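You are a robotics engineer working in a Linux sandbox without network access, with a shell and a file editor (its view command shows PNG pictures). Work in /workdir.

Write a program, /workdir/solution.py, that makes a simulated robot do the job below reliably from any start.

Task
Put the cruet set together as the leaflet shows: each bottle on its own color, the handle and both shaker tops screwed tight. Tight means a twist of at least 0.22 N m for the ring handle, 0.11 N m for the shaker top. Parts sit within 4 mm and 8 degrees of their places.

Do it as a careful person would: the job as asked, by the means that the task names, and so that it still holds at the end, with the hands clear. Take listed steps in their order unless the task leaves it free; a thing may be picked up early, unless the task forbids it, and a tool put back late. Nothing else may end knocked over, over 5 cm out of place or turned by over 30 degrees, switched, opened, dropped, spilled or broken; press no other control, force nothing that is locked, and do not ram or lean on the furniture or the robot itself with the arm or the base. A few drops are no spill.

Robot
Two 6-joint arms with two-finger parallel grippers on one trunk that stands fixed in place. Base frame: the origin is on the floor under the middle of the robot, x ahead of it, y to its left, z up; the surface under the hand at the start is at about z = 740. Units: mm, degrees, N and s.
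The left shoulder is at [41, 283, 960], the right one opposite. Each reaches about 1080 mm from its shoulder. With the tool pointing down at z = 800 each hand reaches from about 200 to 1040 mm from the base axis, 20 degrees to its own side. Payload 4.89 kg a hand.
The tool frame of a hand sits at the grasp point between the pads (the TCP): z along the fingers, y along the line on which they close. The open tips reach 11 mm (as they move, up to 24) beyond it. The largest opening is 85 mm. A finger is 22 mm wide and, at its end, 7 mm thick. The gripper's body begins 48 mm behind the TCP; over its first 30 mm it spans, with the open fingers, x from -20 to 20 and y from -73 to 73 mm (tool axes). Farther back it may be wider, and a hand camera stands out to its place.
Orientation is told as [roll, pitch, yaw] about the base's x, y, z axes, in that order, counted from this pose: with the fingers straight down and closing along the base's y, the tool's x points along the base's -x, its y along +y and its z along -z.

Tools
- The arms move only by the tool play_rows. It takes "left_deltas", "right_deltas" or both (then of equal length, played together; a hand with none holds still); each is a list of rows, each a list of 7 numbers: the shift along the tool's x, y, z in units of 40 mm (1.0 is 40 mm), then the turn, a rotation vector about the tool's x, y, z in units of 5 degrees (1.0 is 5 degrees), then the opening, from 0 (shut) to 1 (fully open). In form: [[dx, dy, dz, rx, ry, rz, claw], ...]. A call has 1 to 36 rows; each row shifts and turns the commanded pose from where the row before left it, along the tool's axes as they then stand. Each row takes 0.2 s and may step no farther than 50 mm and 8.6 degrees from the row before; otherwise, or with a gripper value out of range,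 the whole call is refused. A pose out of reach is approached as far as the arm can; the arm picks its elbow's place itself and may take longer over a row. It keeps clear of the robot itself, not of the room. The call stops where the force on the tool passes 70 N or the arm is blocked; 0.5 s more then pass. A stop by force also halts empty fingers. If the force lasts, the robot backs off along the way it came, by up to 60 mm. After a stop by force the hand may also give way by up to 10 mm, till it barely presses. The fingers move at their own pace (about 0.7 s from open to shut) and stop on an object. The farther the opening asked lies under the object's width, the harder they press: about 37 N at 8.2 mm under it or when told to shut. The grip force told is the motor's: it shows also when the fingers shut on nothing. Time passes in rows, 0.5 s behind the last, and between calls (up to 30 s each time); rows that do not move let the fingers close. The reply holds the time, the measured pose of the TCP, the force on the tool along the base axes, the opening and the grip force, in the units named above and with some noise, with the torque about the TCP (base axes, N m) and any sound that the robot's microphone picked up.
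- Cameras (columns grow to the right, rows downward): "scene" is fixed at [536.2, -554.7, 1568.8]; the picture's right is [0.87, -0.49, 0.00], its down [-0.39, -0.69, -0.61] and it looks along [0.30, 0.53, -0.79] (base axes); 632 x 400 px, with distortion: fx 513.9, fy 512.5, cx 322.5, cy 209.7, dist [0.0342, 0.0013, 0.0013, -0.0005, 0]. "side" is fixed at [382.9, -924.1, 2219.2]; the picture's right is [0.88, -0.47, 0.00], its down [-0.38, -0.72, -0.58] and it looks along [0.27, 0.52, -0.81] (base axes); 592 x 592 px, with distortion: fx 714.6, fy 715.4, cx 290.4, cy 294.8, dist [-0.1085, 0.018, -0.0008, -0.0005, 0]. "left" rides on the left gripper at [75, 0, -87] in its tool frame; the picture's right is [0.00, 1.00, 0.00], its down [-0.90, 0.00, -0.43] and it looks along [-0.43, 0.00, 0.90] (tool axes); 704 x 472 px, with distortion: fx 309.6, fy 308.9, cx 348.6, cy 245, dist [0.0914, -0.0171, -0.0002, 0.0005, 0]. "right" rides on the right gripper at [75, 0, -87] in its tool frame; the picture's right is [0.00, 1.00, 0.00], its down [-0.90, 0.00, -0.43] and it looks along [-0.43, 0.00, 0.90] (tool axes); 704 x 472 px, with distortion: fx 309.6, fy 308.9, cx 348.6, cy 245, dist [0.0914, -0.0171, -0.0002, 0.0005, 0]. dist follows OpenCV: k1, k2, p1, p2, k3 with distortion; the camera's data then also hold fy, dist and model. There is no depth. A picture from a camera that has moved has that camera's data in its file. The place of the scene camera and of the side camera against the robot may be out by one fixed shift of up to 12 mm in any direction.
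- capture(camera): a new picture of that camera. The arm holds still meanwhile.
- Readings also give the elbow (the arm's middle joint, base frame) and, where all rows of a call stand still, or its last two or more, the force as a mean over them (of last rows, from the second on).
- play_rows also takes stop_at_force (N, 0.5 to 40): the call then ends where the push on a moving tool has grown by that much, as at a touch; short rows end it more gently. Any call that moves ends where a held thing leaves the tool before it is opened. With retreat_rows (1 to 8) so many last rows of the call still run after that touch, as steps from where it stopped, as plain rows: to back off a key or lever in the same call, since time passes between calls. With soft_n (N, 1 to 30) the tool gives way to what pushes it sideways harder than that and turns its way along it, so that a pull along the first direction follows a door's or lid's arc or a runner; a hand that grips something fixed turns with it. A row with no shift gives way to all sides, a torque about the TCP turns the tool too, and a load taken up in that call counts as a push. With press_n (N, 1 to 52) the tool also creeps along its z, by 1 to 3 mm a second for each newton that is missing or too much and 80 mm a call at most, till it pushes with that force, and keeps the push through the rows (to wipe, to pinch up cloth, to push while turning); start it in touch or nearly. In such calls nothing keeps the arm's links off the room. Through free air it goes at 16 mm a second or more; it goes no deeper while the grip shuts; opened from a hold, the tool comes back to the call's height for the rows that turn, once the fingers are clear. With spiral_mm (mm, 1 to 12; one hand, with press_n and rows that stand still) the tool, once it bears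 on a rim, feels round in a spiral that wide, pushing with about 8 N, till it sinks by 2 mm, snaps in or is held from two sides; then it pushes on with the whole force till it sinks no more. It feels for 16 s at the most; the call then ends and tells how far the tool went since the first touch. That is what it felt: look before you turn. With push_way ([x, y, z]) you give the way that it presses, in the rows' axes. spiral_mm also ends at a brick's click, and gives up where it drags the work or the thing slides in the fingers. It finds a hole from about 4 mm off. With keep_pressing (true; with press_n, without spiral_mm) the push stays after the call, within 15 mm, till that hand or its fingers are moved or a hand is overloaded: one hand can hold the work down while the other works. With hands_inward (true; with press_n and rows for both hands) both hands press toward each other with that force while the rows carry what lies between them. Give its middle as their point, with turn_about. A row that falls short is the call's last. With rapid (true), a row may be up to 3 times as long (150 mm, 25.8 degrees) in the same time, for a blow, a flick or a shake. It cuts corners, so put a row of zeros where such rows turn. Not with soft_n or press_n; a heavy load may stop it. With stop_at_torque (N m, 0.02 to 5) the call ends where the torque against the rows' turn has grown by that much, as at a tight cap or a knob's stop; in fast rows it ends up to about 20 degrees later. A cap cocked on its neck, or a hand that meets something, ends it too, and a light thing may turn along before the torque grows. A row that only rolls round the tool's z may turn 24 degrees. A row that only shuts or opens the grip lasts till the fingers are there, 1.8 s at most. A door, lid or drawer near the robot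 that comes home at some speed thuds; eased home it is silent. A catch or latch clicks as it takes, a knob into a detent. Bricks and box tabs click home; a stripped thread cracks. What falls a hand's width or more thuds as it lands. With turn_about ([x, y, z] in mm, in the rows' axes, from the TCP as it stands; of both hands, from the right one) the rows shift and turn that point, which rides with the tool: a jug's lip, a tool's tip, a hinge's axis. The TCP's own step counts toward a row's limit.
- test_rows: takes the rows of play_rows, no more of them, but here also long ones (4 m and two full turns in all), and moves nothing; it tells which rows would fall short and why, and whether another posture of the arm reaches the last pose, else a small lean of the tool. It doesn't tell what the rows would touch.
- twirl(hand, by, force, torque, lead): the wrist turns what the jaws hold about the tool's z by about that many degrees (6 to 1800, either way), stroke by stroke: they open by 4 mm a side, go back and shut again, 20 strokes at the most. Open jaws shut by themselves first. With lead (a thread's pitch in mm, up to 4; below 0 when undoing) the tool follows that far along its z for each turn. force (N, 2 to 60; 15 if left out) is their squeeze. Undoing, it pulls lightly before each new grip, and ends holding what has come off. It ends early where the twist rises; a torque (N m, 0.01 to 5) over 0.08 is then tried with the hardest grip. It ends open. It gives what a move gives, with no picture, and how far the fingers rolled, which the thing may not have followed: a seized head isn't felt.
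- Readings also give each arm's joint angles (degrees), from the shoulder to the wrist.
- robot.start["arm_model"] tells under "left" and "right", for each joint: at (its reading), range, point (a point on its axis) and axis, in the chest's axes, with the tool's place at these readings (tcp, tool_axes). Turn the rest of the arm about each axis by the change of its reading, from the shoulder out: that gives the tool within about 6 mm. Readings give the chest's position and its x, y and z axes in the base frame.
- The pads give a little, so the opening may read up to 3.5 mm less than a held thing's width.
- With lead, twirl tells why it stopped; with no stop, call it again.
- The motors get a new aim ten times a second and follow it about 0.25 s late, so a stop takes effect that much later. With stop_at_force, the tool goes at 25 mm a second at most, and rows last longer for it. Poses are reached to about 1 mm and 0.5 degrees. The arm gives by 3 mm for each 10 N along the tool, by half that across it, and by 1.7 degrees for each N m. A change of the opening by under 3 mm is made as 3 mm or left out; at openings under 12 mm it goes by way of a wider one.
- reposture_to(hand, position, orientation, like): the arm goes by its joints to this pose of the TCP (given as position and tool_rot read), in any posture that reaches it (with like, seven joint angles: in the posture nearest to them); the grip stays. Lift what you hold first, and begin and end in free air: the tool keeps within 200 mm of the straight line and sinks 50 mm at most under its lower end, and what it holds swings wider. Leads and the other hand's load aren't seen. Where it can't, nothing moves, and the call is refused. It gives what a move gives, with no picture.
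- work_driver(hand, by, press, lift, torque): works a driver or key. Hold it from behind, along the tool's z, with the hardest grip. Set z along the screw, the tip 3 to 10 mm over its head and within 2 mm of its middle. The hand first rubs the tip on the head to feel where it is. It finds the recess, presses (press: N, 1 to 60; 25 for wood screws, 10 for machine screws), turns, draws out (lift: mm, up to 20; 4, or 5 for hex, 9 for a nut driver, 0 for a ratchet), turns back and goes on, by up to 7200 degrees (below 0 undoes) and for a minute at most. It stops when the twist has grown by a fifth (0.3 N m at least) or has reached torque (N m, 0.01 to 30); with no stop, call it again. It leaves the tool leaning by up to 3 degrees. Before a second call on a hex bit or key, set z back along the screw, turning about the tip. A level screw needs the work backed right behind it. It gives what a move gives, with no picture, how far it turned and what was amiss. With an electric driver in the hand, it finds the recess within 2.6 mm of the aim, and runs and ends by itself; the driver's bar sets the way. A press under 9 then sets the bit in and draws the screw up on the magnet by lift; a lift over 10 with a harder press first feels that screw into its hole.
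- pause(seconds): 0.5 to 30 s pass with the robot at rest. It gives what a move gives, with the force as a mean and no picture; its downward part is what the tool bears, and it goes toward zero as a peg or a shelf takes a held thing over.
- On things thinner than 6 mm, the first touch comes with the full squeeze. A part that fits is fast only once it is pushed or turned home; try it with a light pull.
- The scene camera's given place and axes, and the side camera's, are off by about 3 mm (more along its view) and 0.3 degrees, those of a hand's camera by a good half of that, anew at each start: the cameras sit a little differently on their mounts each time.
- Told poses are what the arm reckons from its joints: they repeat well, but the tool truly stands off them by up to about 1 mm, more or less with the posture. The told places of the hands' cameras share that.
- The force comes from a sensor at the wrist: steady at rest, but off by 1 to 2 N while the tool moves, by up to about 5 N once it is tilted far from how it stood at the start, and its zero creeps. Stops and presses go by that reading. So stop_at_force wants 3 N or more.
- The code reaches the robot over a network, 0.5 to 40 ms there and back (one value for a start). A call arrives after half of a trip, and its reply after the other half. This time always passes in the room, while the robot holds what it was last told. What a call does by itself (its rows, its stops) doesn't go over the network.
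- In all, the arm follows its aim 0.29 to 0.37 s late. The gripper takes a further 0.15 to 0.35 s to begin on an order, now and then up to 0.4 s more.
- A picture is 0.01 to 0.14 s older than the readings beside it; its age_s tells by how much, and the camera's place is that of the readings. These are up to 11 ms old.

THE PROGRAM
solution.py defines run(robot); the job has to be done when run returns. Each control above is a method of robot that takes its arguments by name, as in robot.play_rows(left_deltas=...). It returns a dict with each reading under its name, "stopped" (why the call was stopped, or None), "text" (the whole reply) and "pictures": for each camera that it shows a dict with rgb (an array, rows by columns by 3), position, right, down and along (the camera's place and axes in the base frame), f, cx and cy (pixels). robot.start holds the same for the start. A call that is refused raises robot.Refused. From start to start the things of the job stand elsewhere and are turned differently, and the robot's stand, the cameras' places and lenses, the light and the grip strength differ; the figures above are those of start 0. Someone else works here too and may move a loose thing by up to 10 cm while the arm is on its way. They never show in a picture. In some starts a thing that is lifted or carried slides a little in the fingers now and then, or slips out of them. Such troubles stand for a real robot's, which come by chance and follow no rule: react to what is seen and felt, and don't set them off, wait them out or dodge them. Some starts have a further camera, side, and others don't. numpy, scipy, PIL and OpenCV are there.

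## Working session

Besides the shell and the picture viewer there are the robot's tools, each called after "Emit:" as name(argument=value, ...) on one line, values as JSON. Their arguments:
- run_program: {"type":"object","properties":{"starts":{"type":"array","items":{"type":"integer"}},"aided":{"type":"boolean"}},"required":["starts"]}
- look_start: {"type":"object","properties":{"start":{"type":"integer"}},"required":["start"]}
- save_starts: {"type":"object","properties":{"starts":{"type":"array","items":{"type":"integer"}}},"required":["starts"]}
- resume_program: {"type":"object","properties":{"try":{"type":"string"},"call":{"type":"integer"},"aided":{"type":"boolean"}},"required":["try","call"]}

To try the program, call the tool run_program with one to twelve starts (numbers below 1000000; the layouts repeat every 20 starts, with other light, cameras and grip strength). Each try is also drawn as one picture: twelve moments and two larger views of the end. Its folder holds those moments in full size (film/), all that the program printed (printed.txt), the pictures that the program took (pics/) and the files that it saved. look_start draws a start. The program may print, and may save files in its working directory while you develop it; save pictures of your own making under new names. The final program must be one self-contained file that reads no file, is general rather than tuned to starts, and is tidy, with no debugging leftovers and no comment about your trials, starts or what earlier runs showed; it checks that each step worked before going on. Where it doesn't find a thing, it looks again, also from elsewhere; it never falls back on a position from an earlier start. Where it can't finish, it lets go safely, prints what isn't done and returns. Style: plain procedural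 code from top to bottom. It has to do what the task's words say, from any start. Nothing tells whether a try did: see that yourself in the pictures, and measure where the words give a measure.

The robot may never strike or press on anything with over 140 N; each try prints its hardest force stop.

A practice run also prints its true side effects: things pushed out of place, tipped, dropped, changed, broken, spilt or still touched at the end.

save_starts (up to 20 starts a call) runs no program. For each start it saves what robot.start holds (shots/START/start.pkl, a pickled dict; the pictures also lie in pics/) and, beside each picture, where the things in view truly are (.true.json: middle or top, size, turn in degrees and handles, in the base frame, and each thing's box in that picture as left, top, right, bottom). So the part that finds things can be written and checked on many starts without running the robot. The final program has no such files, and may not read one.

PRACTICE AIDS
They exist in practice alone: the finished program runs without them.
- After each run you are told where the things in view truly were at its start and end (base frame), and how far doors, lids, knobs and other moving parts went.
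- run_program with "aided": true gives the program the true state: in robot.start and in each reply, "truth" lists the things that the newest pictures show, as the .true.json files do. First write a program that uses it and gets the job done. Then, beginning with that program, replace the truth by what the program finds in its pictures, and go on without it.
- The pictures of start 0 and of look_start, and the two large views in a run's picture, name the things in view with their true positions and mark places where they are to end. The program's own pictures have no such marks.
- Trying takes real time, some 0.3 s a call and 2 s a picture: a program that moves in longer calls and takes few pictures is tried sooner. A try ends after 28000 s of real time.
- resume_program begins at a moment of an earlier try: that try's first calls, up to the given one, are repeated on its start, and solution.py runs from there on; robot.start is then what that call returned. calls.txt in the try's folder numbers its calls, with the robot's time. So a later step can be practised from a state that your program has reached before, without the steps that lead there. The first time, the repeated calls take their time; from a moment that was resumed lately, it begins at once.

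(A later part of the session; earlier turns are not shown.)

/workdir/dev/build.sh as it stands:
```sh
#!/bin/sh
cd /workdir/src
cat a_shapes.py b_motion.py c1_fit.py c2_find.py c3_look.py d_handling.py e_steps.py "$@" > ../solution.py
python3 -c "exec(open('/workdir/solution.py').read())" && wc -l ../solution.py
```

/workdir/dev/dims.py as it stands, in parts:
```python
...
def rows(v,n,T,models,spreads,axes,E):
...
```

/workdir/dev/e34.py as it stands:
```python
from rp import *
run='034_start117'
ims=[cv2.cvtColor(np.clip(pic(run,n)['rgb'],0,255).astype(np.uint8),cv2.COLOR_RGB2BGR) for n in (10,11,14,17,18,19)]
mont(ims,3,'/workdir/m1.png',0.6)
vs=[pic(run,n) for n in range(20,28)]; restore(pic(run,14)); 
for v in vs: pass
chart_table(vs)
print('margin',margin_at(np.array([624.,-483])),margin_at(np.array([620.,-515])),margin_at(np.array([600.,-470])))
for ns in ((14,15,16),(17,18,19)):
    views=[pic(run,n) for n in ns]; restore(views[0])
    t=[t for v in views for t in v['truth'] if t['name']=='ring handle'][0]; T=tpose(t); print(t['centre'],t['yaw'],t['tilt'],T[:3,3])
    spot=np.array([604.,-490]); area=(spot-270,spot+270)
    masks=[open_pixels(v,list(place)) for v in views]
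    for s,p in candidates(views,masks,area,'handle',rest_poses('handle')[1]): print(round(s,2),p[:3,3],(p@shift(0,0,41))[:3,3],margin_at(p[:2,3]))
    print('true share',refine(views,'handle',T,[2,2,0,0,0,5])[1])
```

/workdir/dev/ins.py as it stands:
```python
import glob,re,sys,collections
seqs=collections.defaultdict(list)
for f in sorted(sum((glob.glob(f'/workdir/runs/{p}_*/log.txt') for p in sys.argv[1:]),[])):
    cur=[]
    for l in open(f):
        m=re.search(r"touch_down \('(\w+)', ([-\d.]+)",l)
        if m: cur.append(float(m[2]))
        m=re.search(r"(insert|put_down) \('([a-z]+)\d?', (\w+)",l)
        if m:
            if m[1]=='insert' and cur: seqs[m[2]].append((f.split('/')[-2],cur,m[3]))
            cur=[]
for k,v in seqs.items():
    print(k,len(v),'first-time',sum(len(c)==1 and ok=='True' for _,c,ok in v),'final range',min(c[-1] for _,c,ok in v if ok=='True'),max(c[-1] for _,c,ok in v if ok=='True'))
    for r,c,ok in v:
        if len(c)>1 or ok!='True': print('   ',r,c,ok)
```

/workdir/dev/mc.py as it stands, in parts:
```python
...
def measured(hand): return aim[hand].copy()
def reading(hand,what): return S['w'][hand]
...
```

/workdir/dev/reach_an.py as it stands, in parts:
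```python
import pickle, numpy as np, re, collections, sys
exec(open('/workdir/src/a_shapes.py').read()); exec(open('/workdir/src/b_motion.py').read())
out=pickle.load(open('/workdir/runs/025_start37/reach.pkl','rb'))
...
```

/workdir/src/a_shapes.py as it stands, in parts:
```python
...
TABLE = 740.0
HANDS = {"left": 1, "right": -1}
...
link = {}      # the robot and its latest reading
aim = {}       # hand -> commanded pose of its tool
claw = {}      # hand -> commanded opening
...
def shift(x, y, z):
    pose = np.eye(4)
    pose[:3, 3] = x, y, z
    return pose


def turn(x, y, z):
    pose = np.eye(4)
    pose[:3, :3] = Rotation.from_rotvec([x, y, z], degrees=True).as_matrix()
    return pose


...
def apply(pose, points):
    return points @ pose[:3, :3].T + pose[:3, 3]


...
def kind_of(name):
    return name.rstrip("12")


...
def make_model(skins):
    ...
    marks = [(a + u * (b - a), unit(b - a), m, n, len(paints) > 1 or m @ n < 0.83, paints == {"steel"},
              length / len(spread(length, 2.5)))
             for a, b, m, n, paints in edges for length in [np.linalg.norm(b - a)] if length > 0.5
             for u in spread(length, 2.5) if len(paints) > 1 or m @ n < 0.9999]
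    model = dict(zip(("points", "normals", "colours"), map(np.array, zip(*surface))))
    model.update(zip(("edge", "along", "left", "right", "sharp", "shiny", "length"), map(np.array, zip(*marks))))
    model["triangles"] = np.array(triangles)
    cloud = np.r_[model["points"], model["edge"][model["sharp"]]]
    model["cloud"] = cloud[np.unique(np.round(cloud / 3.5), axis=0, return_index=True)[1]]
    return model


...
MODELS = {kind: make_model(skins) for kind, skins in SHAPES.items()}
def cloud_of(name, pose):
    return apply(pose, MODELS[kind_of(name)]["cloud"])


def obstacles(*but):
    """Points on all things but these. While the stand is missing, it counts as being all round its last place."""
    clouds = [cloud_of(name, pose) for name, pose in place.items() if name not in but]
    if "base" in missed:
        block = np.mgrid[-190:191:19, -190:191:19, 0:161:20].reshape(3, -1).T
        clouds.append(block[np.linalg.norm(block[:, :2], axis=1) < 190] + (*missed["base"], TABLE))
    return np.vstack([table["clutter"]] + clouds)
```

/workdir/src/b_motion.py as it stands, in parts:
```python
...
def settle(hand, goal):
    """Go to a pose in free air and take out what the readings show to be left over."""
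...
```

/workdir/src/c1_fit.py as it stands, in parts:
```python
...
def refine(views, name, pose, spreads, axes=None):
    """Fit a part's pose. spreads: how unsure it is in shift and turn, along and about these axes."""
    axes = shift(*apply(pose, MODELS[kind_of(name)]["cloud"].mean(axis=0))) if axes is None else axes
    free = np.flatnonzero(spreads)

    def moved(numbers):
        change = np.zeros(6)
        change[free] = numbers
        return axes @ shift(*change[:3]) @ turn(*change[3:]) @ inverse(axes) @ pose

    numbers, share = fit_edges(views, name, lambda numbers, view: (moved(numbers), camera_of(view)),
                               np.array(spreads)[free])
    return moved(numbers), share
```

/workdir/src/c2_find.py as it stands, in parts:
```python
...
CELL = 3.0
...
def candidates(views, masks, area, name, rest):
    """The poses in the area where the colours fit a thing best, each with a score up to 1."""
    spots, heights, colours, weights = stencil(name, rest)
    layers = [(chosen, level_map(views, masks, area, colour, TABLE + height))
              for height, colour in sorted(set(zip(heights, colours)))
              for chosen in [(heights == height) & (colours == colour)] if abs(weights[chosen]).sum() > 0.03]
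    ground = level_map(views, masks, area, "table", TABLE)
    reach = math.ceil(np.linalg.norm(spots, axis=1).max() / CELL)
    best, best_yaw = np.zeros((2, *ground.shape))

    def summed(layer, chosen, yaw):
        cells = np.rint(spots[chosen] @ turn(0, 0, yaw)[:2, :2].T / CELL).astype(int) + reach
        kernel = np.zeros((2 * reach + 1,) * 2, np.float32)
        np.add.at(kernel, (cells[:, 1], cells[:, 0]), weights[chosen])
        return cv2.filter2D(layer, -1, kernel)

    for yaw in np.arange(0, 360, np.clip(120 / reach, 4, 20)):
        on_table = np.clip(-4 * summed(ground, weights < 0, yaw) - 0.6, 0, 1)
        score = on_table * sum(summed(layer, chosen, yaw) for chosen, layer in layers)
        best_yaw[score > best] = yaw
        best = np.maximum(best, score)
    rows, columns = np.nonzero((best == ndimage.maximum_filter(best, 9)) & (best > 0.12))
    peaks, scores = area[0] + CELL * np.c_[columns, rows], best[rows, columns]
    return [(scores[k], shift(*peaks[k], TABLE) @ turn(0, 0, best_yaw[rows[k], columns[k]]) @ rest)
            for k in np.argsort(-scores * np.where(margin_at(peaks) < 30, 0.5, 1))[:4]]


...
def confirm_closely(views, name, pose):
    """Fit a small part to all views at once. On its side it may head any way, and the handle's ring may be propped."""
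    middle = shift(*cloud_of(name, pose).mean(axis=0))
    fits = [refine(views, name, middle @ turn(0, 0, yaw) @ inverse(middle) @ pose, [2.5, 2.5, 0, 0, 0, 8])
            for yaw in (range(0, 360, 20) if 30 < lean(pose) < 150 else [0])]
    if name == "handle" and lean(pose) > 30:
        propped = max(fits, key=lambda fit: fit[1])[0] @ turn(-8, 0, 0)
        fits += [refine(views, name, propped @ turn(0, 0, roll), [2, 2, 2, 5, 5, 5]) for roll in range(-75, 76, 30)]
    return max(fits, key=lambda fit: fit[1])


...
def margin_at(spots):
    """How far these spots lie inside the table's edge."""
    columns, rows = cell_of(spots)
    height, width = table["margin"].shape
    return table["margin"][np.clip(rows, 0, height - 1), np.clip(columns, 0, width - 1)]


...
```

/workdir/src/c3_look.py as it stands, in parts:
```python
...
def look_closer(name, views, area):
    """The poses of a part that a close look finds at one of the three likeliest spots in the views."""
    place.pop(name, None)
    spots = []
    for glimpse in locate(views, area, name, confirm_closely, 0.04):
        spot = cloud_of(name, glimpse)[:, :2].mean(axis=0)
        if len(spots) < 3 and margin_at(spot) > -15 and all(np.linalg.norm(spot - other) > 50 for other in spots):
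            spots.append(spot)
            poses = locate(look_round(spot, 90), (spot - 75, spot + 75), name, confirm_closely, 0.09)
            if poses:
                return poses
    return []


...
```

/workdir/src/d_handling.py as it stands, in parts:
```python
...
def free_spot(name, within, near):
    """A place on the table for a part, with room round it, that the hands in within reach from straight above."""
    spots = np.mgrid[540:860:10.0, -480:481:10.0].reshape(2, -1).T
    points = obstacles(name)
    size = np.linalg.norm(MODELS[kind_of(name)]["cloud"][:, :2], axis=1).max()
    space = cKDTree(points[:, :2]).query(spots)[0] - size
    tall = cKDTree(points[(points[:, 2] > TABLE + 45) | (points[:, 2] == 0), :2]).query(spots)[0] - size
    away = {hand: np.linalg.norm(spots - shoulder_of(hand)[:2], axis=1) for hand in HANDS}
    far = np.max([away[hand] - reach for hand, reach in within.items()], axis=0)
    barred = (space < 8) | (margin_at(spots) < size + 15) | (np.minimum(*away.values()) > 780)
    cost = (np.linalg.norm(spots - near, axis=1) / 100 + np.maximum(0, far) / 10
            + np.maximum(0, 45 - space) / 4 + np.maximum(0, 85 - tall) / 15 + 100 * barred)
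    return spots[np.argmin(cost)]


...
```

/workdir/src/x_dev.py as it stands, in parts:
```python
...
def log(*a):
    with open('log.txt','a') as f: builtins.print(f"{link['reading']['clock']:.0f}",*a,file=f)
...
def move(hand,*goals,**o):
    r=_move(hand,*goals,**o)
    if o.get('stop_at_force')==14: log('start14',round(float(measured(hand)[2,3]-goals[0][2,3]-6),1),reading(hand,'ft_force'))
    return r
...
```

View /workdir/m1.png

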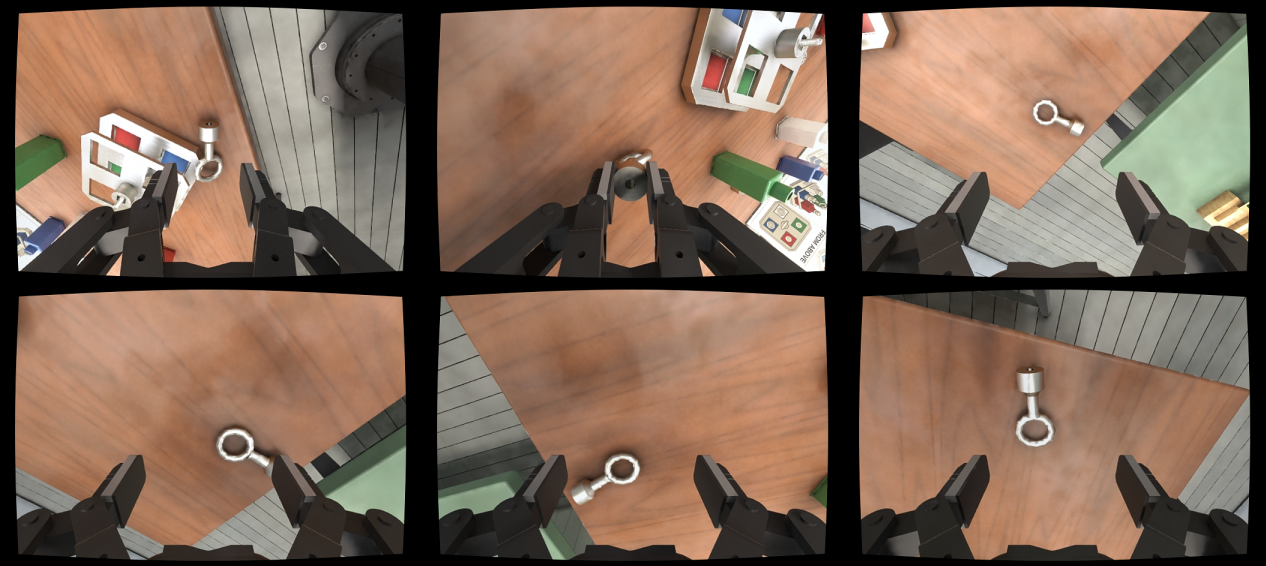

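```bash
cd /workdir; python3 - <<'EOF'
def sub(path, old, new):
    s=open(path).read(); assert s.count(old)==1,(path,old,s.count(old)); open(path,'w').write(s.replace(old,new))
sub('src/c2_find.py','''    rows, columns = np.nonzero((best == ndimage.maximum_filter(best, 9)) & (best > 0.12))
    peaks, scores = area[0] + CELL * np.c_[columns, rows], best[rows, columns]
    return [(scores[k], shift(*peaks[k], TABLE) @ turn(0, 0, best_yaw[rows[k], columns[k]]) @ rest)
            for k in np.argsort(-scores * np.where(margin_at(peaks) < 30, 0.5, 1))[:4]]
''','''    rows, columns = np.nonzero((best == ndimage.maximum_filter(best, 9)) & (best > 0.12))
    peaks = [(score, shift(*spot, TABLE) @ turn(0, 0, yaw) @ rest) for score, spot, yaw in
             zip(best[rows, columns], area[0] + CELL * np.c_[columns, rows], best_yaw[rows, columns])]
    return sorted(peaks, key=lambda peak: -peak[0] / (2 if margin_at(middle_of(name, peak[1])[:2]) < 30 else 1))[:4]
''')
sub('src/a_shapes.py','''def obstacles(*but):''','''def middle_of(name, pose):
    return apply(pose, MODELS[kind_of(name)]["middle"])


def obstacles(*but):''')
sub('src/a_shapes.py','''return_index=True)[1]]
''','''return_index=True)[1]]
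    model["middle"] = model["cloud"].mean(axis=0)
''')
sub('src/c1_fit.py','shift(*apply(pose, MODELS[kind_of(name)]["cloud"].mean(axis=0)))','shift(*middle_of(name, pose))')
sub('src/c2_find.py','shift(*cloud_of(name, pose).mean(axis=0))','shift(*middle_of(name, pose))')
sub('src/c3_look.py','cloud_of(name, glimpse)[:, :2].mean(axis=0)','middle_of(name, glimpse)[:2]')
sub('src/d_handling.py','''    barred = (space < 8) | (margin_at(spots) < size + 15) | (np.minimum(*away.values()) > 780)
    cost = (np.linalg.norm(spots - near, axis=1) / 100 + np.maximum(0, far) / 10
''','''    margin = margin_at(spots)
    barred = (space < 8) | (margin < size + 15) | (np.minimum(*away.values()) > 780)
    cost = (np.linalg.norm(spots - near, axis=1) / 100 + np.maximum(0, far) / 10 + np.maximum(0, 105 - margin) / 8
''')
EOF
cd dev; export OMP_NUM_THREADS=1; python3 e34.py; cd ..; dev/build.sh x_dev.py x_resume.py; python3 dev/lint.py | tail -2
```

```text
margin 69.0 36.0 81.0
[624.0, -483.0, 749.0] 15.0 97 [ 613.21 -442.73  754.12]
0.56 [ 637.  -523.   753.9] [ 625.78 -483.88  748.9 ] 27.0
0.31 [ 586.  -412.   753.9] [ 607.56 -446.51  748.9 ] 129.0
0.31 [ 628.  -403.   753.9] [ 622.34 -443.3   748.9 ] 147.0
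0.31 [ 568.  -499.   753.9] [ 601.74 -476.24  748.9 ] 51.0
true share 0.0802502381788799
[624.0, -483.0, 749.0] 15.0 97 [ 613.21 -442.73  754.12]
0.56 [ 634.  -526.   753.9] [ 625.54 -486.19  748.9 ] 24.0
0.32 [ 586.  -412.   753.9] [ 607.56 -446.51  748.9 ] 129.0
0.32 [ 616.  -403.   753.9] [ 618.84 -443.6   748.9 ] 147.0
0.31 [ 568.  -499.   753.9] [ 601.74 -476.24  748.9 ] 51.0
true share 0.06401822127221071
1623 ../solution.py
unused []
long [1512, 1523, 1530, 1536, 1552, 1556, 1557, 1572, 1574, 1586, 1590, 1594, 1609, 1612]
```

Emit:
resume_program(try="027_start117", call=246, aided=true)

```text
start 117: the program ran to its end; ended at 795 s after 228 calls; force stops 0; side effects: none; picture: runs/035_start117/film.png
truly, at the start (base frame, mm): cruet stand base middle [833.0, 105.0, 782.0], turned -90.0 degrees; bottle frame middle [719.0, 291.0, 750.0], turned 68.0 degrees; oil cruet middle [724.0, -228.0, 790.0], turned -31.0 degrees; cruet stopper middle [918.0, 416.0, 760.0], turned 166.0 degrees; vinegar cruet middle [670.0, 77.0, 790.0], turned -34.0 degrees; cruet stopper middle [795.0, 541.0, 760.0], turned 158.0 degrees; salt shaker middle [806.0, -51.0, 779.0], turned -103.0 degrees; pepper shaker middle [936.0, -43.0, 779.0], turned -126.0 degrees; ring handle middle [895.0, 307.0, 749.0], turned 142.0 degrees; shaker top middle [823.0, -204.0, 751.0], turned 54.0 degrees; shaker top middle [664.0, -34.0, 751.0], turned -156.0 degrees; stopper holder middle [820.0, 450.0, 751.0], turned -90.0 degrees
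truly, at the end (base frame, mm): cruet stand base middle [570.0, -160.0, 782.0], turned -136.0 degrees; bottle frame middle [570.0, -159.0, 800.0], turned 45.0 degrees; oil cruet middle [724.0, -228.0, 790.0], turned -31.0 degrees; cruet stopper middle [918.0, 416.0, 760.0], turned 166.0 degrees; vinegar cruet middle [670.0, 77.0, 790.0], turned -34.0 degrees; cruet stopper middle [795.0, 541.0, 760.0], turned 158.0 degrees; salt shaker middle [806.0, -51.0, 779.0], turned -103.0 degrees; pepper shaker middle [521.0, -160.0, 791.0], turned -135.0 degrees; ring handle middle [570.0, -160.0, 853.0], turned 180.0 degrees; shaker top middle [823.0, -204.0, 751.0], turned 54.0 degrees; shaker top middle [664.0, -34.0, 751.0], turned -156.0 degrees
```

```bash
cd /workdir; d=$(ls -d runs/03[5-9]_start117 | tail -1); echo $d; grep -v "look_at_stand" $d/log.txt | cut -c1-170 | head -70
```

```text
runs/035_start117
372 seen True 3.651319570995412
372 lose ('handle', [570.0, -160.0, 740.0]) 
392 take_hold (True, 'askew', 3.3) 
397 square_frame (True, 0.0) 
413 locate handle None  97:0.38*0.27 0:0.37*0.17 97:0.26*0.12 
413 locate handle [455.0, -202.0, 752.0] cerr[-0.6, -0.5, -1.6] lean 89/87 97:0.38*0.36 97:0.26*0.36 0:0.37*0.13 
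438 locate handle [455.0, -202.0, 751.0] cerr[0.2, -0.4, -1.0] lean 88/87 97:0.38*0.35 97:0.23*0.31 0:0.40*0.17 
438 plan_fitting ('handle', 'none') 
452      look_at p10 handle 0.36 d [-0.4, -0.1, 0.0] [0.0, 0.0, 0.6] cerr[-0.3, -0.5, -1.0] lean 88/87
464 pick_up ('handle', 'right', True, 'tilt', 15, 'cost', 12.8, 'w', 23.6) 
469      look_in_hand p11 handle 0.08 d [0.0, 0.0, 0.0] [-0.0, 0.0, 0.0] cerr[9.8, -22.0, 18.0] lean 97/143 0.06 2
470 touch_down ('handle', 44.8, [0.8, 0.5, 3.9]) 
474      look_in_hand p12 handle 0.08 d [-3.8, 2.4, 0.3] [-0.1, -0.2, -0.2] cerr[9.7, -23.7, 17.3] lean 96/143 0.08 0
475 touch_down ('handle', 43.1, [-0.3, -1.4, -0.1]) 
479      look_in_hand p13 handle 0.09 d [-2.0, 1.1, 0.3] [-0.2, -0.3, -0.3] cerr[15.8, -22.7, 14.2] lean 96/146 0.09 0
480 touch_down ('handle', 39.1, [-0.4, -1.4, -1.3]) 
480 lose ('handle', [670.0, -460.0, 810.0]) 
483 put_down ('handle', False, [660.0, -440.0, 754.0], 97) 
483 set_out ('handle', True) cpu7
498 locate handle [631.0, -498.0, 754.0] cerr[-1.5, 0.2, -0.2] lean 97/97 97:0.54*0.38 97:0.30*0.18 97:0.30*0.17 
498 plan_fitting ('handle', 'none') 
504      look_at p17 handle 0.37 d [1.3, 0.5, 0.0] [-0.0, 0.0, -0.4] cerr[-0.1, 0.7, -0.2] lean 97/97
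516 pick_up ('handle', 'right', True, 'tilt', 49, 'cost', 17.8, 'w', 23.9) 
522   !! right stopped in row 23 (right hand): the held thing left the tool; the comm [] [646.4, -431.6, 801.0] 0.0
522 lose ('handle', [646.0, -432.0, 801.0]) 
525 put_down ('handle', False, [660.0, -440.0, 740.0], 0) 
525 set_out ('handle', True) 
540 locate handle [683.0, -432.0, 754.0] cerr[-0.8, -0.5, -0.2] lean 97/97 97:0.54*0.34 97:0.30*0.17 97:0.30*0.15 
540 plan_fitting ('handle', 'none') 
551      look_at p21 handle 0.39 d [0.8, -0.7, 0.0] [-0.0, -0.0, -0.5] cerr[-0.1, -1.2, -0.2] lean 97/97
560 pick_up ('handle', 'right', True, 'tilt', 49, 'cost', 17.8, 'w', 23.9) 
566      look_in_hand p22 handle 0.52 d [0.1, 0.1, -1.5] [-0.0, -0.3, -0.0] err[0.1, 0.3, -0.4] lean 0/1 0.52 0
573 touch_down ('handle', -0.7, [-0.8, -2.5, 1.0]) 
576 put_down ('handle', True, [680.0, -430.0, 740.0], 0) 
576 set_out ('handle', True) 
580      look_at p23 handle 0.47 d [0.1, 0.1, 0.0] [0.0, 0.0, 1.4] err[0.1, 0.1, 0.0] lean 0/0
593 pick_up ('handle', 'right', True, 'tilt', 0, 'cost', 5.2, 'w', 7.6) 
598      look_in_hand p24 handle 0.45 d [0.3, -0.1, -0.8] [0.2, -0.7, 0.0] err[-0.0, 0.2, -0.8] lean 1/0 0.45 0
605 touch_down ('handle', 3.3, [-2.0, -3.7, -1.2]) 
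605 insert ('handle', True) 
605 centre handle 0.0 0.0 7.6 [-2.0, -3.7, -1.2]
752 screw ('handle', True, 'stroke', 180.0, [0.03, 0.1, 0.12, 0.19, 0.22, 0.26, 0.34, 0.38, 0.46]) 
756      sits p25 handle 0.43 d [0.1, -0.2, 0.1] [0.1, 0.0, 0.7] err[0.1, -0.1, -0.1] lean 0/0
756 sits ('handle', True) 
760      look_at p26 pepper 0.67 d [1.7, -0.4, 0.0] [0.0, 0.0, 1.6] err[-0.2, -0.9, 0.0] lean 0/0
772 pick_up ('pepper', 'right', True, 'tilt', 16, 'cost', 11.5, 'w', 36.0) 
780      look_in_hand p27 pepper 0.58 d [1.1, 0.5, -4.4] [0.4, -0.3, 0.0] err[-1.0, 0.6, 0.2] lean 0/1 0.55 2
788 touch_down ('pepper', 1.2, [0.4, 0.1, 0.6]) 
788 insert ('pepper', True) 
792      sits p28 pepper 0.56 d [-0.4, -0.2, -0.8] [-0.0, -0.1, 0.1] err[0.5, 0.3, -1.1] lean 0/0
792 sits ('pepper', True) 
```

```bash
cd /workdir; cp -r src bak/src_036; dev/build.sh x_dev.py
```

```text
1604 ../solution.py
```

Emit:
run_program(starts=[80,81,82,83,84,85,86,87,88,89,90,91], aided=true)

```text
start 80: the program ran to its end; ended at 1164 s after 685 calls; force stops 0; side effects: none; picture: runs/036_start80/film.png
truly, at the start (base frame, mm): cruet stand base middle [868.0, 26.0, 782.0], turned 155.0 degrees; bottle frame middle [779.0, 239.0, 750.0], turned -106.0 degrees; oil cruet middle [801.0, -121.0, 790.0], turned -145.0 degrees; cruet stopper middle [863.0, 486.0, 760.0], turned 53.0 degrees; vinegar cruet middle [927.0, -230.0, 790.0], turned 51.0 degrees; cruet stopper middle [693.0, 439.0, 760.0], turned 51.0 degrees; salt shaker middle [689.0, -225.0, 779.0], turned 149.0 degrees; pepper shaker middle [803.0, -344.0, 779.0], turned 147.0 degrees; ring handle middle [1026.0, -2.0, 749.0], turned 107.0 degrees; shaker top middle [874.0, -124.0, 751.0], turned 136.0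 degrees; shaker top middle [733.0, 38.0, 751.0], turned 60.0 degrees; stopper holder middle [870.0, 400.0, 751.0], turned -90.0 degrees
truly, at the end (base frame, mm): cruet stand base middle [603.0, -40.0, 782.0], turned 149.0 degrees; bottle frame middle [602.0, -40.0, 800.0], turned -121.0 degrees; oil cruet middle [614.0, -86.0, 802.0], turned 149.0 degrees; cruet stopper middle [615.0, -87.0, 858.0], turned -41.0 degrees; vinegar cruet middle [555.0, -53.0, 802.0], turned 149.0 degrees; cruet stopper middle [555.0, -53.0, 858.0], turned 64.0 degrees; salt shaker middle [649.0, -27.0, 791.0], turned 147.0 degrees; pepper shaker middle [590.0, 7.0, 791.0], turned -123.0 degrees; ring handle middle [603.0, -40.0, 853.0], turned -164.0 degrees; shaker top middle [590.0, 7.0, 829.0], turned -150.0 degrees; shaker top middle [649.0, -27.0, 829.0], turned 42.0 degrees
The cruet set is together.

start 81: the program ran to its end; ended at 1156 s after 681 calls; force stops 0; side effects: none; picture: runs/036_start81/film.png
truly, at the start (base frame, mm): cruet stand base middle [834.0, -131.0, 782.0], turned -87.0 degrees; bottle frame middle [778.0, 58.0, 750.0], turned 0.0 degrees; oil cruet middle [949.0, -74.0, 790.0], turned -117.0 degrees; cruet stopper middle [592.0, 171.0, 760.0], turned 122.0 degrees; vinegar cruet middle [770.0, -304.0, 790.0], turned 31.0 degrees; cruet stopper middle [882.0, 120.0, 760.0], turned -32.0 degrees; salt shaker middle [686.0, -246.0, 779.0], turned 144.0 degrees; pepper shaker middle [664.0, -63.0, 779.0], turned 18.0 degrees; ring handle middle [651.0, 255.0, 749.0], turned 25.0 degrees; shaker top middle [897.0, -581.0, 751.0], turned -113.0 degrees; shaker top middle [908.0, -263.0, 751.0], turned 126.0 degrees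; stopper holder middle [820.0, 250.0, 751.0], turned -90.0 degrees
truly, at the end (base frame, mm): cruet stand base middle [570.0, -170.0, 782.0], turned -75.0 degrees; bottle frame middle [570.0, -170.0, 800.0], turned 15.0 degrees; oil cruet middle [594.0, -128.0, 802.0], turned 105.0 degrees; cruet stopper middle [611.0, -194.0, 858.0], turned 90.0 degrees; vinegar cruet middle [611.0, -193.0, 802.0], turned 15.0 degrees; cruet stopper middle [594.0, -128.0, 858.0], turned -4.0 degrees; salt shaker middle [528.0, -147.0, 791.0], turned 104.0 degrees; pepper shaker middle [547.0, -212.0, 791.0], turned 13.0 degrees; ring handle middle [570.0, -170.0, 853.0], turned -58.0 degrees; shaker top middle [547.0, -212.0, 829.0], turned -10.0 degrees; shaker top middle [528.0, -147.0, 829.0], turned 115.0 degrees
The cruet set is together.

start 82: the program ran to its end; ended at 1037 s after 626 calls; force stops 0; side effects: none; picture: runs/036_start82/film.png
truly, at the start (base frame, mm): cruet stand base middle [663.0, 71.0, 782.0], turned -17.0 degrees; bottle frame middle [828.0, 269.0, 750.0], turned -5.0 degrees; oil cruet middle [832.0, -242.0, 790.0], turned 111.0 degrees; cruet stopper middle [929.0, 532.0, 760.0], turned 4.0 degrees; vinegar cruet middle [631.0, -192.0, 790.0], turned 108.0 degrees; cruet stopper middle [856.0, 100.0, 760.0], turned -140.0 degrees; salt shaker middle [938.0, 201.0, 779.0], turned -176.0 degrees; pepper shaker middle [873.0, -55.0, 779.0], turned -116.0 degrees; ring handle middle [612.0, 460.0, 749.0], turned 2.0 degrees; shaker top middle [884.0, 21.0, 751.0], turned -9.0 degrees; shaker top middle [955.0, -165.0, 751.0], turned 156.0 degrees; stopper holder middle [820.0, 500.0, 751.0], turned -90.0 degrees
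truly, at the end (base frame, mm): cruet stand base middle [664.0, 71.0, 782.0], turned -18.0 degrees; bottle frame middle [665.0, 71.0, 800.0], turned -18.0 degrees; oil cruet middle [644.0, 113.0, 802.0], turned 72.0 degrees; cruet stopper middle [708.0, 93.0, 858.0], turned -11.0 degrees; vinegar cruet middle [707.0, 93.0, 802.0], turned 72.0 degrees; cruet stopper middle [644.0, 113.0, 858.0], turned -171.0 degrees; salt shaker middle [622.0, 49.0, 791.0], turned -112.0 degrees; pepper shaker middle [685.0, 28.0, 791.0], turned -18.0 degrees; ring handle middle [664.0, 71.0, 853.0], turned -32.0 degrees; shaker top middle [685.0, 28.0, 829.0], turned -55.0 degrees; shaker top middle [622.0, 49.0, 829.0], turned -179.0 degrees
The cruet set is together.

start 83: the program ran to its end; ended at 1109 s after 660 calls; force stops 0; side effects: none; picture: runs/036_start83/film.png
truly, at the start (base frame, mm): cruet stand base middle [773.0, 67.0, 782.0], turned 29.0 degrees; bottle frame middle [648.0, 327.0, 750.0], turned 13.0 degrees; oil cruet middle [950.0, 311.0, 790.0], turned -178.0 degrees; cruet stopper middle [961.0, 361.0, 760.0], turned -149.0 degrees; vinegar cruet middle [934.0, -273.0, 790.0], turned 109.0 degrees; cruet stopper middle [934.0, 237.0, 760.0], turned 107.0 degrees; salt shaker middle [949.0, 36.0, 779.0], turned -101.0 degrees; pepper shaker middle [947.0, 116.0, 779.0], turned 165.0 degrees; ring handle middle [951.0, 565.0, 749.0], turned 157.0 degrees; shaker top middle [851.0, -91.0, 751.0], turned -153.0 degrees; shaker top middle [621.0, -119.0, 751.0], turned -111.0 degrees; stopper holder middle [820.0, 500.0, 751.0], turned -90.0 degrees
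truly, at the end (base frame, mm): cruet stand base middle [690.0, 20.0, 782.0], turned -15.0 degrees; bottle frame middle [690.0, 20.0, 800.0], turned -15.0 degrees; oil cruet middle [666.0, 62.0, 802.0], turned 165.0 degrees; cruet stopper middle [733.0, 44.0, 858.0], turned -138.0 degrees; vinegar cruet middle [732.0, 44.0, 802.0], turned -105.0 degrees; cruet stopper middle [667.0, 62.0, 858.0], turned 64.0 degrees; salt shaker middle [648.0, -4.0, 791.0], turned -109.0 degrees; pepper shaker middle [713.0, -21.0, 791.0], turned -106.0 degrees; ring handle middle [690.0, 20.0, 853.0], turned 163.0 degrees; shaker top middle [648.0, -4.0, 829.0], turned -142.0 degrees; shaker top middle [713.0, -21.0, 829.0], turned 172.0 degrees
The cruet set is together.

start 84: the program ran to its end; ended at 952 s after 543 calls; force stops 0; side effects: none; picture: runs/036_start84/film.png
truly, at the start (base frame, mm): cruet stand base middle [862.0, 47.0, 782.0], turned -89.0 degrees; bottle frame middle [794.0, 251.0, 750.0], turned 172.0 degrees; oil cruet middle [781.0, -370.0, 790.0], turned -41.0 degrees; cruet stopper middle [623.0, 286.0, 760.0], turned -40.0 degrees; vinegar cruet middle [752.0, -123.0, 790.0], turned 84.0 degrees; cruet stopper middle [684.0, 63.0, 760.0], turned -28.0 degrees; salt shaker middle [714.0, 5.0, 779.0], turned -80.0 degrees; pepper shaker middle [790.0, -267.0, 779.0], turned -126.0 degrees; ring handle middle [987.0, 110.0, 749.0], turned -163.0 degrees; shaker top middle [810.0, -60.0, 751.0], turned -107.0 degrees; shaker top middle [752.0, -50.0, 751.0], turned 104.0 degrees; stopper holder middle [820.0, 400.0, 751.0], turned -90.0 degrees
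truly, at the end (base frame, mm): cruet stand base middle [572.0, -120.0, 782.0], turned -120.0 degrees; bottle frame middle [572.0, -121.0, 800.0], turned 149.0 degrees; oil cruet middle [619.0, -109.0, 802.0], turned 59.0 degrees; cruet stopper middle [619.0, -109.0, 858.0], turned -43.0 degrees; vinegar cruet middle [584.0, -168.0, 802.0], turned 149.0 degrees; cruet stopper middle [583.0, -168.0, 858.0], turned -76.0 degrees; salt shaker middle [560.0, -74.0, 791.0], turned -33.0 degrees; pepper shaker middle [525.0, -133.0, 791.0], turned -33.0 degrees; ring handle middle [572.0, -120.0, 853.0], turned -33.0 degrees; shaker top middle [525.0, -133.0, 829.0], turned -109.0 degrees; shaker top middle [560.0, -74.0, 829.0], turned 170.0 degrees
The cruet set is together.

start 85: the program ran to its end; ended at 1081 s after 641 calls; force stops 0; side effects: none; picture: runs/036_start85/film.png
truly, at the start (base frame, mm): cruet stand base middle [856.0, -83.0, 782.0], turned -171.0 degrees; bottle frame middle [894.0, 97.0, 750.0], turned 14.0 degrees; oil cruet middle [645.0, -227.0, 790.0], turned 79.0 degrees; cruet stopper middle [779.0, 131.0, 760.0], turned -41.0 degrees; vinegar cruet middle [882.0, -421.0, 790.0], turned -135.0 degrees; cruet stopper middle [881.0, 288.0, 760.0], turned 109.0 degrees; salt shaker middle [636.0, -139.0, 779.0], turned 108.0 degrees; pepper shaker middle [837.0, -263.0, 779.0], turned 159.0 degrees; ring handle middle [827.0, 381.0, 749.0], turned -96.0 degrees; shaker top middle [673.0, -285.0, 751.0], turned -11.0 degrees; shaker top middle [818.0, -326.0, 751.0], turned 120.0 degrees; stopper holder middle [820.0, 250.0, 751.0], turned -90.0 degrees
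truly, at the end (base frame, mm): cruet stand base middle [640.0, 59.0, 782.0], turned -151.0 degrees; bottle frame middle [640.0, 59.0, 800.0], turned -151.0 degrees; oil cruet middle [685.0, 46.0, 802.0], turned 118.0 degrees; cruet stopper middle [686.0, 46.0, 858.0], turned -42.0 degrees; vinegar cruet middle [625.0, 13.0, 802.0], turned -61.0 degrees; cruet stopper middle [626.0, 13.0, 858.0], turned 29.0 degrees; salt shaker middle [654.0, 105.0, 791.0], turned 119.0 degrees; pepper shaker middle [593.0, 70.0, 791.0], turned -151.0 degrees; ring handle middle [640.0, 59.0, 853.0], turned -30.0 degrees; shaker top middle [593.0, 70.0, 829.0], turned -10.0 degrees; shaker top middle [654.0, 105.0, 829.0], turned 179.0 degrees
The cruet set is together.

start 86: the program ran to its end; ended at 1021 s after 604 calls; force stops 0; side effects: none; picture: runs/036_start86/film.png
truly, at the start (base frame, mm): cruet stand base middle [686.0, -49.0, 782.0], turned 2.0 degrees; bottle frame middle [736.0, 169.0, 750.0], turned 11.0 degrees; oil cruet middle [781.0, -211.0, 790.0], turned -127.0 degrees; cruet stopper middle [960.0, 255.0, 760.0], turned -27.0 degrees; vinegar cruet middle [815.0, -137.0, 790.0], turned 164.0 degrees; cruet stopper middle [881.0, 430.0, 760.0], turned 55.0 degrees; salt shaker middle [841.0, -18.0, 779.0], turned -131.0 degrees; pepper shaker middle [810.0, -288.0, 779.0], turned -125.0 degrees; ring handle middle [882.0, 121.0, 749.0], turned -169.0 degrees; shaker top middle [851.0, -201.0, 751.0], turned -9.0 degrees; shaker top middle [960.0, -110.0, 751.0], turned -121.0 degrees
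truly, at the end (base frame, mm): cruet stand base middle [639.0, -48.0, 782.0], turned -30.0 degrees; bottle frame middle [639.0, -49.0, 800.0], turned 60.0 degrees; oil cruet middle [628.0, -2.0, 802.0], turned -120.0 degrees; cruet stopper middle [687.0, -37.0, 858.0], turned -44.0 degrees; vinegar cruet middle [686.0, -37.0, 802.0], turned -120.0 degrees; cruet stopper middle [628.0, -2.0, 858.0], turned -22.0 degrees; salt shaker middle [593.0, -62.0, 791.0], turned -120.0 degrees; pepper shaker middle [651.0, -95.0, 791.0], turned -34.0 degrees; ring handle middle [639.0, -48.0, 853.0], turned -44.0 degrees; shaker top middle [593.0, -62.0, 829.0], turned 20.0 degrees; shaker top middle [651.0, -95.0, 829.0], turned -50.0 degrees
The cruet set is together.

start 87: the program ran to its end; ended at 1006 s after 593 calls; force stops 0; side effects: none; picture: runs/036_start87/film.png
truly, at the start (base frame, mm): cruet stand base middle [914.0, 207.0, 782.0], turned -103.0 degrees; bottle frame middle [672.0, 348.0, 750.0], turned 49.0 degrees; oil cruet middle [773.0, 174.0, 790.0], turned -30.0 degrees; cruet stopper middle [659.0, 474.0, 760.0], turned 26.0 degrees; vinegar cruet middle [847.0, -52.0, 790.0], turned 7.0 degrees; cruet stopper middle [921.0, 385.0, 760.0], turned -162.0 degrees; salt shaker middle [792.0, 107.0, 779.0], turned -84.0 degrees; pepper shaker middle [712.0, 84.0, 779.0], turned 150.0 degrees; ring handle middle [918.0, 61.0, 749.0], turned -177.0 degrees; shaker top middle [598.0, -147.0, 751.0], turned -129.0 degrees; shaker top middle [751.0, -61.0, 751.0], turned -34.0 degrees; stopper holder middle [820.0, 500.0, 751.0], turned -90.0 degrees
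truly, at the end (base frame, mm): cruet stand base middle [570.0, 160.0, 782.0], turned -105.0 degrees; bottle frame middle [571.0, 160.0, 800.0], turned -15.0 degrees; oil cruet middle [613.0, 183.0, 802.0], turned 74.0 degrees; cruet stopper middle [595.0, 117.0, 858.0], turned -36.0 degrees; vinegar cruet middle [594.0, 117.0, 802.0], turned 75.0 degrees; cruet stopper middle [613.0, 182.0, 858.0], turned -150.0 degrees; salt shaker middle [546.0, 202.0, 791.0], turned 71.0 degrees; pepper shaker middle [528.0, 136.0, 791.0], turned 71.0 degrees; ring handle middle [570.0, 160.0, 853.0], turned -18.0 degrees; shaker top middle [528.0, 136.0, 829.0], turned -73.0 degrees; shaker top middle [546.0, 202.0, 829.0], turned -86.0 degrees
The cruet set is together.

start 88: the program ran to its end; ended at 996 s after 615 calls; force stops 0; side effects: none; picture: runs/036_start88/film.png
truly, at the start (base frame, mm): cruet stand base middle [857.0, 56.0, 782.0], turned -99.0 degrees; bottle frame middle [981.0, 418.0, 750.0], turned -18.0 degrees; oil cruet middle [695.0, 43.0, 790.0], turned 67.0 degrees; cruet stopper middle [791.0, 557.0, 760.0], turned 135.0 degrees; vinegar cruet middle [921.0, -108.0, 790.0], turned -169.0 degrees; cruet stopper middle [971.0, 53.0, 760.0], turned -53.0 degrees; salt shaker middle [908.0, -235.0, 779.0], turned -2.0 degrees; pepper shaker middle [610.0, -289.0, 779.0], turned -117.0 degrees; ring handle middle [907.0, 242.0, 749.0], turned 30.0 degrees; shaker top middle [691.0, -26.0, 751.0], turned 58.0 degrees; shaker top middle [784.0, -108.0, 751.0], turned 165.0 degrees; stopper holder middle [820.0, 450.0, 751.0], turned -90.0 degrees
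truly, at the end (base frame, mm): cruet stand base middle [571.0, 161.0, 782.0], turned -105.0 degrees; bottle frame middle [571.0, 161.0, 800.0], turned -16.0 degrees; oil cruet middle [612.0, 185.0, 802.0], turned 165.0 degrees; cruet stopper middle [612.0, 184.0, 858.0], turned 122.0 degrees; vinegar cruet middle [596.0, 120.0, 802.0], turned -106.0 degrees; cruet stopper middle [596.0, 120.0, 858.0], turned -101.0 degrees; salt shaker middle [547.0, 203.0, 791.0], turned -19.0 degrees; pepper shaker middle [529.0, 138.0, 791.0], turned -16.0 degrees; ring handle middle [571.0, 161.0, 853.0], turned -28.0 degrees; shaker top middle [547.0, 203.0, 829.0], turned 25.0 degrees; shaker top middle [529.0, 138.0, 829.0], turned -135.0 degrees
The cruet set is together.

start 89: the program ran to its end; ended at 1044 s after 649 calls; force stops 0; side effects: none; picture: runs/036_start89/film.png
truly, at the start (base frame, mm): cruet stand base middle [757.0, 71.0, 782.0], turned -164.0 degrees; bottle frame middle [648.0, 275.0, 750.0], turned -176.0 degrees; oil cruet middle [900.0, -306.0, 790.0], turned -121.0 degrees; cruet stopper middle [964.0, 266.0, 760.0], turned 156.0 degrees; vinegar cruet middle [897.0, -52.0, 790.0], turned -155.0 degrees; cruet stopper middle [1003.0, 352.0, 760.0], turned -11.0 degrees; salt shaker middle [636.0, -66.0, 779.0], turned -177.0 degrees; pepper shaker middle [866.0, -190.0, 779.0], turned -58.0 degrees; ring handle middle [908.0, 239.0, 749.0], turned -1.0 degrees; shaker top middle [733.0, -120.0, 751.0], turned -62.0 degrees; shaker top middle [711.0, -71.0, 751.0], turned -91.0 degrees; stopper holder middle [820.0, 400.0, 751.0], turned -90.0 degrees
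truly, at the end (base frame, mm): cruet stand base middle [568.0, 80.0, 782.0], turned 165.0 degrees; bottle frame middle [569.0, 80.0, 800.0], turned 165.0 degrees; oil cruet middle [592.0, 37.0, 802.0], turned 165.0 degrees; cruet stopper middle [592.0, 37.0, 858.0], turned 101.0 degrees; vinegar cruet middle [525.0, 56.0, 802.0], turned -105.0 degrees; cruet stopper middle [526.0, 55.0, 858.0], turned -29.0 degrees; salt shaker middle [610.0, 104.0, 791.0], turned -108.0 degrees; pepper shaker middle [543.0, 121.0, 791.0], turned -15.0 degrees; ring handle middle [568.0, 80.0, 853.0], turned -30.0 degrees; shaker top middle [610.0, 104.0, 829.0], turned -6.0 degrees; shaker top middle [543.0, 121.0, 829.0], turned -1.0 degrees
The cruet set is together.

start 90: the program ran to its end; ended at 1150 s after 716 calls; force stops 0; side effects: none; picture: runs/036_start90/film.png
truly, at the start (base frame, mm): cruet stand base middle [867.0, 12.0, 782.0], turned 178.0 degrees; bottle frame middle [651.0, 153.0, 750.0], turned 4.0 degrees; oil cruet middle [785.0, -176.0, 790.0], turned 19.0 degrees; cruet stopper middle [905.0, 412.0, 760.0], turned 0.0 degrees; vinegar cruet middle [721.0, -22.0, 790.0], turned -162.0 degrees; cruet stopper middle [971.0, -8.0, 760.0], turned -152.0 degrees; salt shaker middle [667.0, -91.0, 779.0], turned 148.0 degrees; pepper shaker middle [802.0, -270.0, 779.0], turned 71.0 degrees; ring handle middle [900.0, 244.0, 749.0], turned -98.0 degrees; shaker top middle [896.0, -264.0, 751.0], turned -164.0 degrees; shaker top middle [975.0, -198.0, 751.0], turned -100.0 degrees
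truly, at the end (base frame, mm): cruet stand base middle [570.0, -221.0, 782.0], turned 135.0 degrees; bottle frame middle [570.0, -220.0, 800.0], turned 45.0 degrees; oil cruet middle [570.0, -269.0, 802.0], turned -45.0 degrees; cruet stopper middle [571.0, -269.0, 858.0], turned -56.0 degrees; vinegar cruet middle [521.0, -221.0, 802.0], turned -135.0 degrees; cruet stopper middle [522.0, -221.0, 858.0], turned 149.0 degrees; salt shaker middle [618.0, -220.0, 791.0], turned 131.0 degrees; pepper shaker middle [570.0, -173.0, 791.0], turned 132.0 degrees; ring handle middle [570.0, -221.0, 853.0], turned -49.0 degrees; shaker top middle [618.0, -220.0, 829.0], turned -166.0 degrees; shaker top middle [570.0, -173.0, 829.0], turned -55.0 degrees
The cruet set is together.

start 91: the program ran to its end; ended at 980 s after 592 calls; force stops 0; side effects: none; picture: runs/036_start91/film.png
truly, at the start (base frame, mm): cruet stand base middle [899.0, 30.0, 782.0], turned -164.0 degrees; bottle frame middle [635.0, 82.0, 750.0], turned 133.0 degrees; oil cruet middle [732.0, -380.0, 790.0], turned -160.0 degrees; cruet stopper middle [791.0, 246.0, 760.0], turned 139.0 degrees; vinegar cruet middle [907.0, -229.0, 790.0], turned 119.0 degrees; cruet stopper middle [659.0, 219.0, 760.0], turned -158.0 degrees; salt shaker middle [732.0, -59.0, 779.0], turned -158.0 degrees; pepper shaker middle [776.0, 91.0, 779.0], turned 11.0 degrees; ring handle middle [914.0, 396.0, 749.0], turned -27.0 degrees; shaker top middle [572.0, -137.0, 751.0], turned -87.0 degrees; shaker top middle [833.0, -339.0, 751.0], turned -32.0 degrees; stopper holder middle [820.0, 350.0, 751.0], turned -90.0 degrees
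truly, at the end (base frame, mm): cruet stand base middle [571.0, -294.0, 782.0], turned 135.0 degrees; bottle frame middle [571.0, -294.0, 800.0], turned 44.0 degrees; oil cruet middle [572.0, -342.0, 802.0], turned 134.0 degrees; cruet stopper middle [573.0, -342.0, 858.0], turned 139.0 degrees; vinegar cruet middle [524.0, -294.0, 802.0], turned 134.0 degrees; cruet stopper middle [524.0, -294.0, 858.0], turned 159.0 degrees; salt shaker middle [619.0, -294.0, 791.0], turned -139.0 degrees; pepper shaker middle [572.0, -246.0, 791.0], turned 131.0 degrees; ring handle middle [571.0, -294.0, 853.0], turned -14.0 degrees; shaker top middle [619.0, -294.0, 829.0], turned -105.0 degrees; shaker top middle [572.0, -246.0, 829.0], turned 39.0 degrees
The cruet set is together.
```

```bash
cd /workdir; for d in runs/036_*; do echo "$(basename $d): $(grep -E "touch_down \('stopper|start14" $d/log.txt | grep -B1 start14 | grep -v '^--' | sed -E "s/.*touch_down \('stopper.', ([-0-9.]+).*/t\1/; s/.*start14 ([-0-9.]+).*/->\1;/" | tr '\n' ' ')"; done; python3 dev/ins.py 036; grep -H "!!\|lose\|False\|push_clear" runs/036_*/log.txt | grep -v "plan_fitting" | sed 's/runs.036_//; s/.log.txt//' | cut -c1-150 | head -60; grep -h "square_frame" runs/036_*/log.txt | tr '\n' ' '
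```

```text
036_start80: t10.8 ->6.1; t8.3 ->-0.1; 
036_start81: t11.0 ->8.8; t10.2 ->4.1; 
036_start82: t10.0 ->0.7; t11.2 ->7.0; 
036_start83: t10.5 ->4.1; t12.1 ->9.0; 
036_start84: t11.2 ->4.7; t7.7 ->-0.4; 
036_start85: t11.9 ->9.2; t11.1 ->5.5; 
036_start86: t10.8 ->5.6; t11.9 ->9.2; 
036_start87: t11.8 ->8.8; t11.3 ->6.7; 
036_start88: t8.8 ->0.4; t11.8 ->8.8; 
036_start89: t11.8 ->0.5; t12.0 ->10.1; 
036_start90: t10.2 ->0.1; t11.5 ->9.2; 
036_start91: t11.0 ->8.6; t10.4 ->-0.4; 
frame 12 first-time 11 final range -0.8 -0.0
    036_start91 [16.9, 0.0] True
handle 12 first-time 11 final range 1.9 3.5
    036_start82 [11.6, 3.5] True
pepper 12 first-time 11 final range -0.9 0.2
    036_start90 [3.6, -0.4] True
salt 12 first-time 12 final range -1.2 0.8
vinegar 12 first-time 12 final range -0.2 1.4
oil 12 first-time 12 final range -0.7 0.9
top 25 first-time 20 final range 3.4 5.7
    036_start81 [11.6] False
    036_start82 [10.4, 3.8] True
    036_start86 [11.8, 4.2] True
    036_start87 [11.6, 5.7] True
    036_start88 [10.8, 4.2] True
stopper 24 first-time 21 final range 7.7 12.1
    036_start83 [12.6, 12.7, 12.1] True
    036_start86 [12.4, 11.9] True
    036_start89 [12.3, 12.0] True
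start80:1000 lose ('stopper2', [692.0, 438.0, 740.0]) 
start80:1000 pick_up ('stopper2', 'left', False, 'tilt', 0, 'cost', 5.4, 'w', 40.8) 
start81:172 insert ('frame', False) 
start81:188 lose ('frame', [570.0, -390.0, 740.0]) 
start81:640 lose ('top1', [907.0, -263.0, 740.0]) 
start81:640 pick_up ('top1', 'right', False, 'tilt', 0, 'cost', 9.0, 'w', 48.9) 
start81:860 insert ('top2', False) 
start81:874 lose ('top2', [570.0, -340.0, 740.0]) 
start82:142 insert ('frame', False) 
start82:157 lose ('frame', [720.0, 260.0, 740.0]) 
start85:179 insert ('frame', False) 
start85:195 lose ('frame', [570.0, 250.0, 740.0]) 
start85:230 lose ('frame', [570.0, 250.0, 740.0]) 
start85:230 pick_up ('frame', 'left', False, 'tilt', 0, 'cost', 5.8, 'w', 45.1) 
start85:558   !! right stopped in row 3 (right hand): the held thing left the tool; the comma [] [643.5, -135.1, 832.5] 21.6
start85:562 lose ('salt', [636.0, -139.0, 740.0]) 
start85:562 pick_up ('salt', 'right', False, 'tilt', 8, 'cost', 8.3, 'w', 56.4) 
start87:575 lose ('top1', [751.0, -61.0, 740.0]) 
start87:575 pick_up ('top1', 'left', False, 'tilt', 0, 'cost', 9.1, 'w', 49.1) 
start90:858   !! left stopped in row 13 (left hand): the held thing left the tool; the comma ['heard: thud'] [833.8, 267.8, 957.3] 0.0
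start90:858 insert ('stopper1', False) 
start90:858 lose ('stopper1', [834.0, 268.0, 957.0]) 
start90:861 put_down ('stopper1', False, [760.0, 260.0, 740.0], 0) 
start90:942 lose ('stopper1', [630.0, 20.0, 740.0]) 
start90:942 pick_up ('stopper1', 'right', False, 'tilt', 0, 'cost', 6.3, 'w', 41.6) 
253 square_frame (True, 0.1)  240 square_frame (True, 0.5)  209 square_frame (True, -0.4)  245 square_frame (True, 0.1)  196 square_frame (True, 0.1)  281 square_frame (True, -0.1)  187 square_frame (True, 0.2)  190 square_frame (True, 0.1)  187 square_frame (True, -0.4)  186 square_frame (True, 0.2)  184 square_frame (True, 0.0)  198 square_frame (True, -0.4)  
```

```bash
cd /workdir; cat > src/x_rim.py <<'EOF'


def run(robot):
    link.update(robot=robot,reading=robot.start,hand='left')
    for hand in HANDS: aim[hand],claw[hand]=measured(hand),85.
    h='left'; claw[h]=0.; T=aim[h].copy(); z0=T[2,3]-12.3
    def show(tag):
        r=link['robot'].capture(camera=h); tr=r.get('truth') or []
        s=[t for t in tr if t['name']=='cruet stopper']; o=[t for t in tr if t['name']=='oil cruet']
        s=min(s,key=lambda t:np.linalg.norm(np.array(t['centre'])-measured(h)[:3,3])) if s else None
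        log(tag,'h',round(measured(h)[2,3]-z0,1),'F',reading(h,'ft_force'),'M',reading(h,'torque'),s and (s['centre'],s['tilt']),o and (o[0]['centre'],o[0]['tilt']))
    show('start')
    for dy in (0,1.5,0.5,-0.5,-1.3):
        G=shift(0,dy,0)@T
        if dy:
            move(h,shift(0,0,8)@aim[h],stride=4); settle(h,shift(0,0,8)@G); show(f'up{dy}')
            move(h,shift(0,0,-30)@G,stride=4,stop_at_force=4); show(f't4 {dy}')
        move(h,shift(0,0,-18.3)@G,stride=2,stop_at_force=14); show(f't14 {dy}')
EOF
dev/build.sh x_dev.py x_rim.py
```

```text
1622 ../solution.py
```

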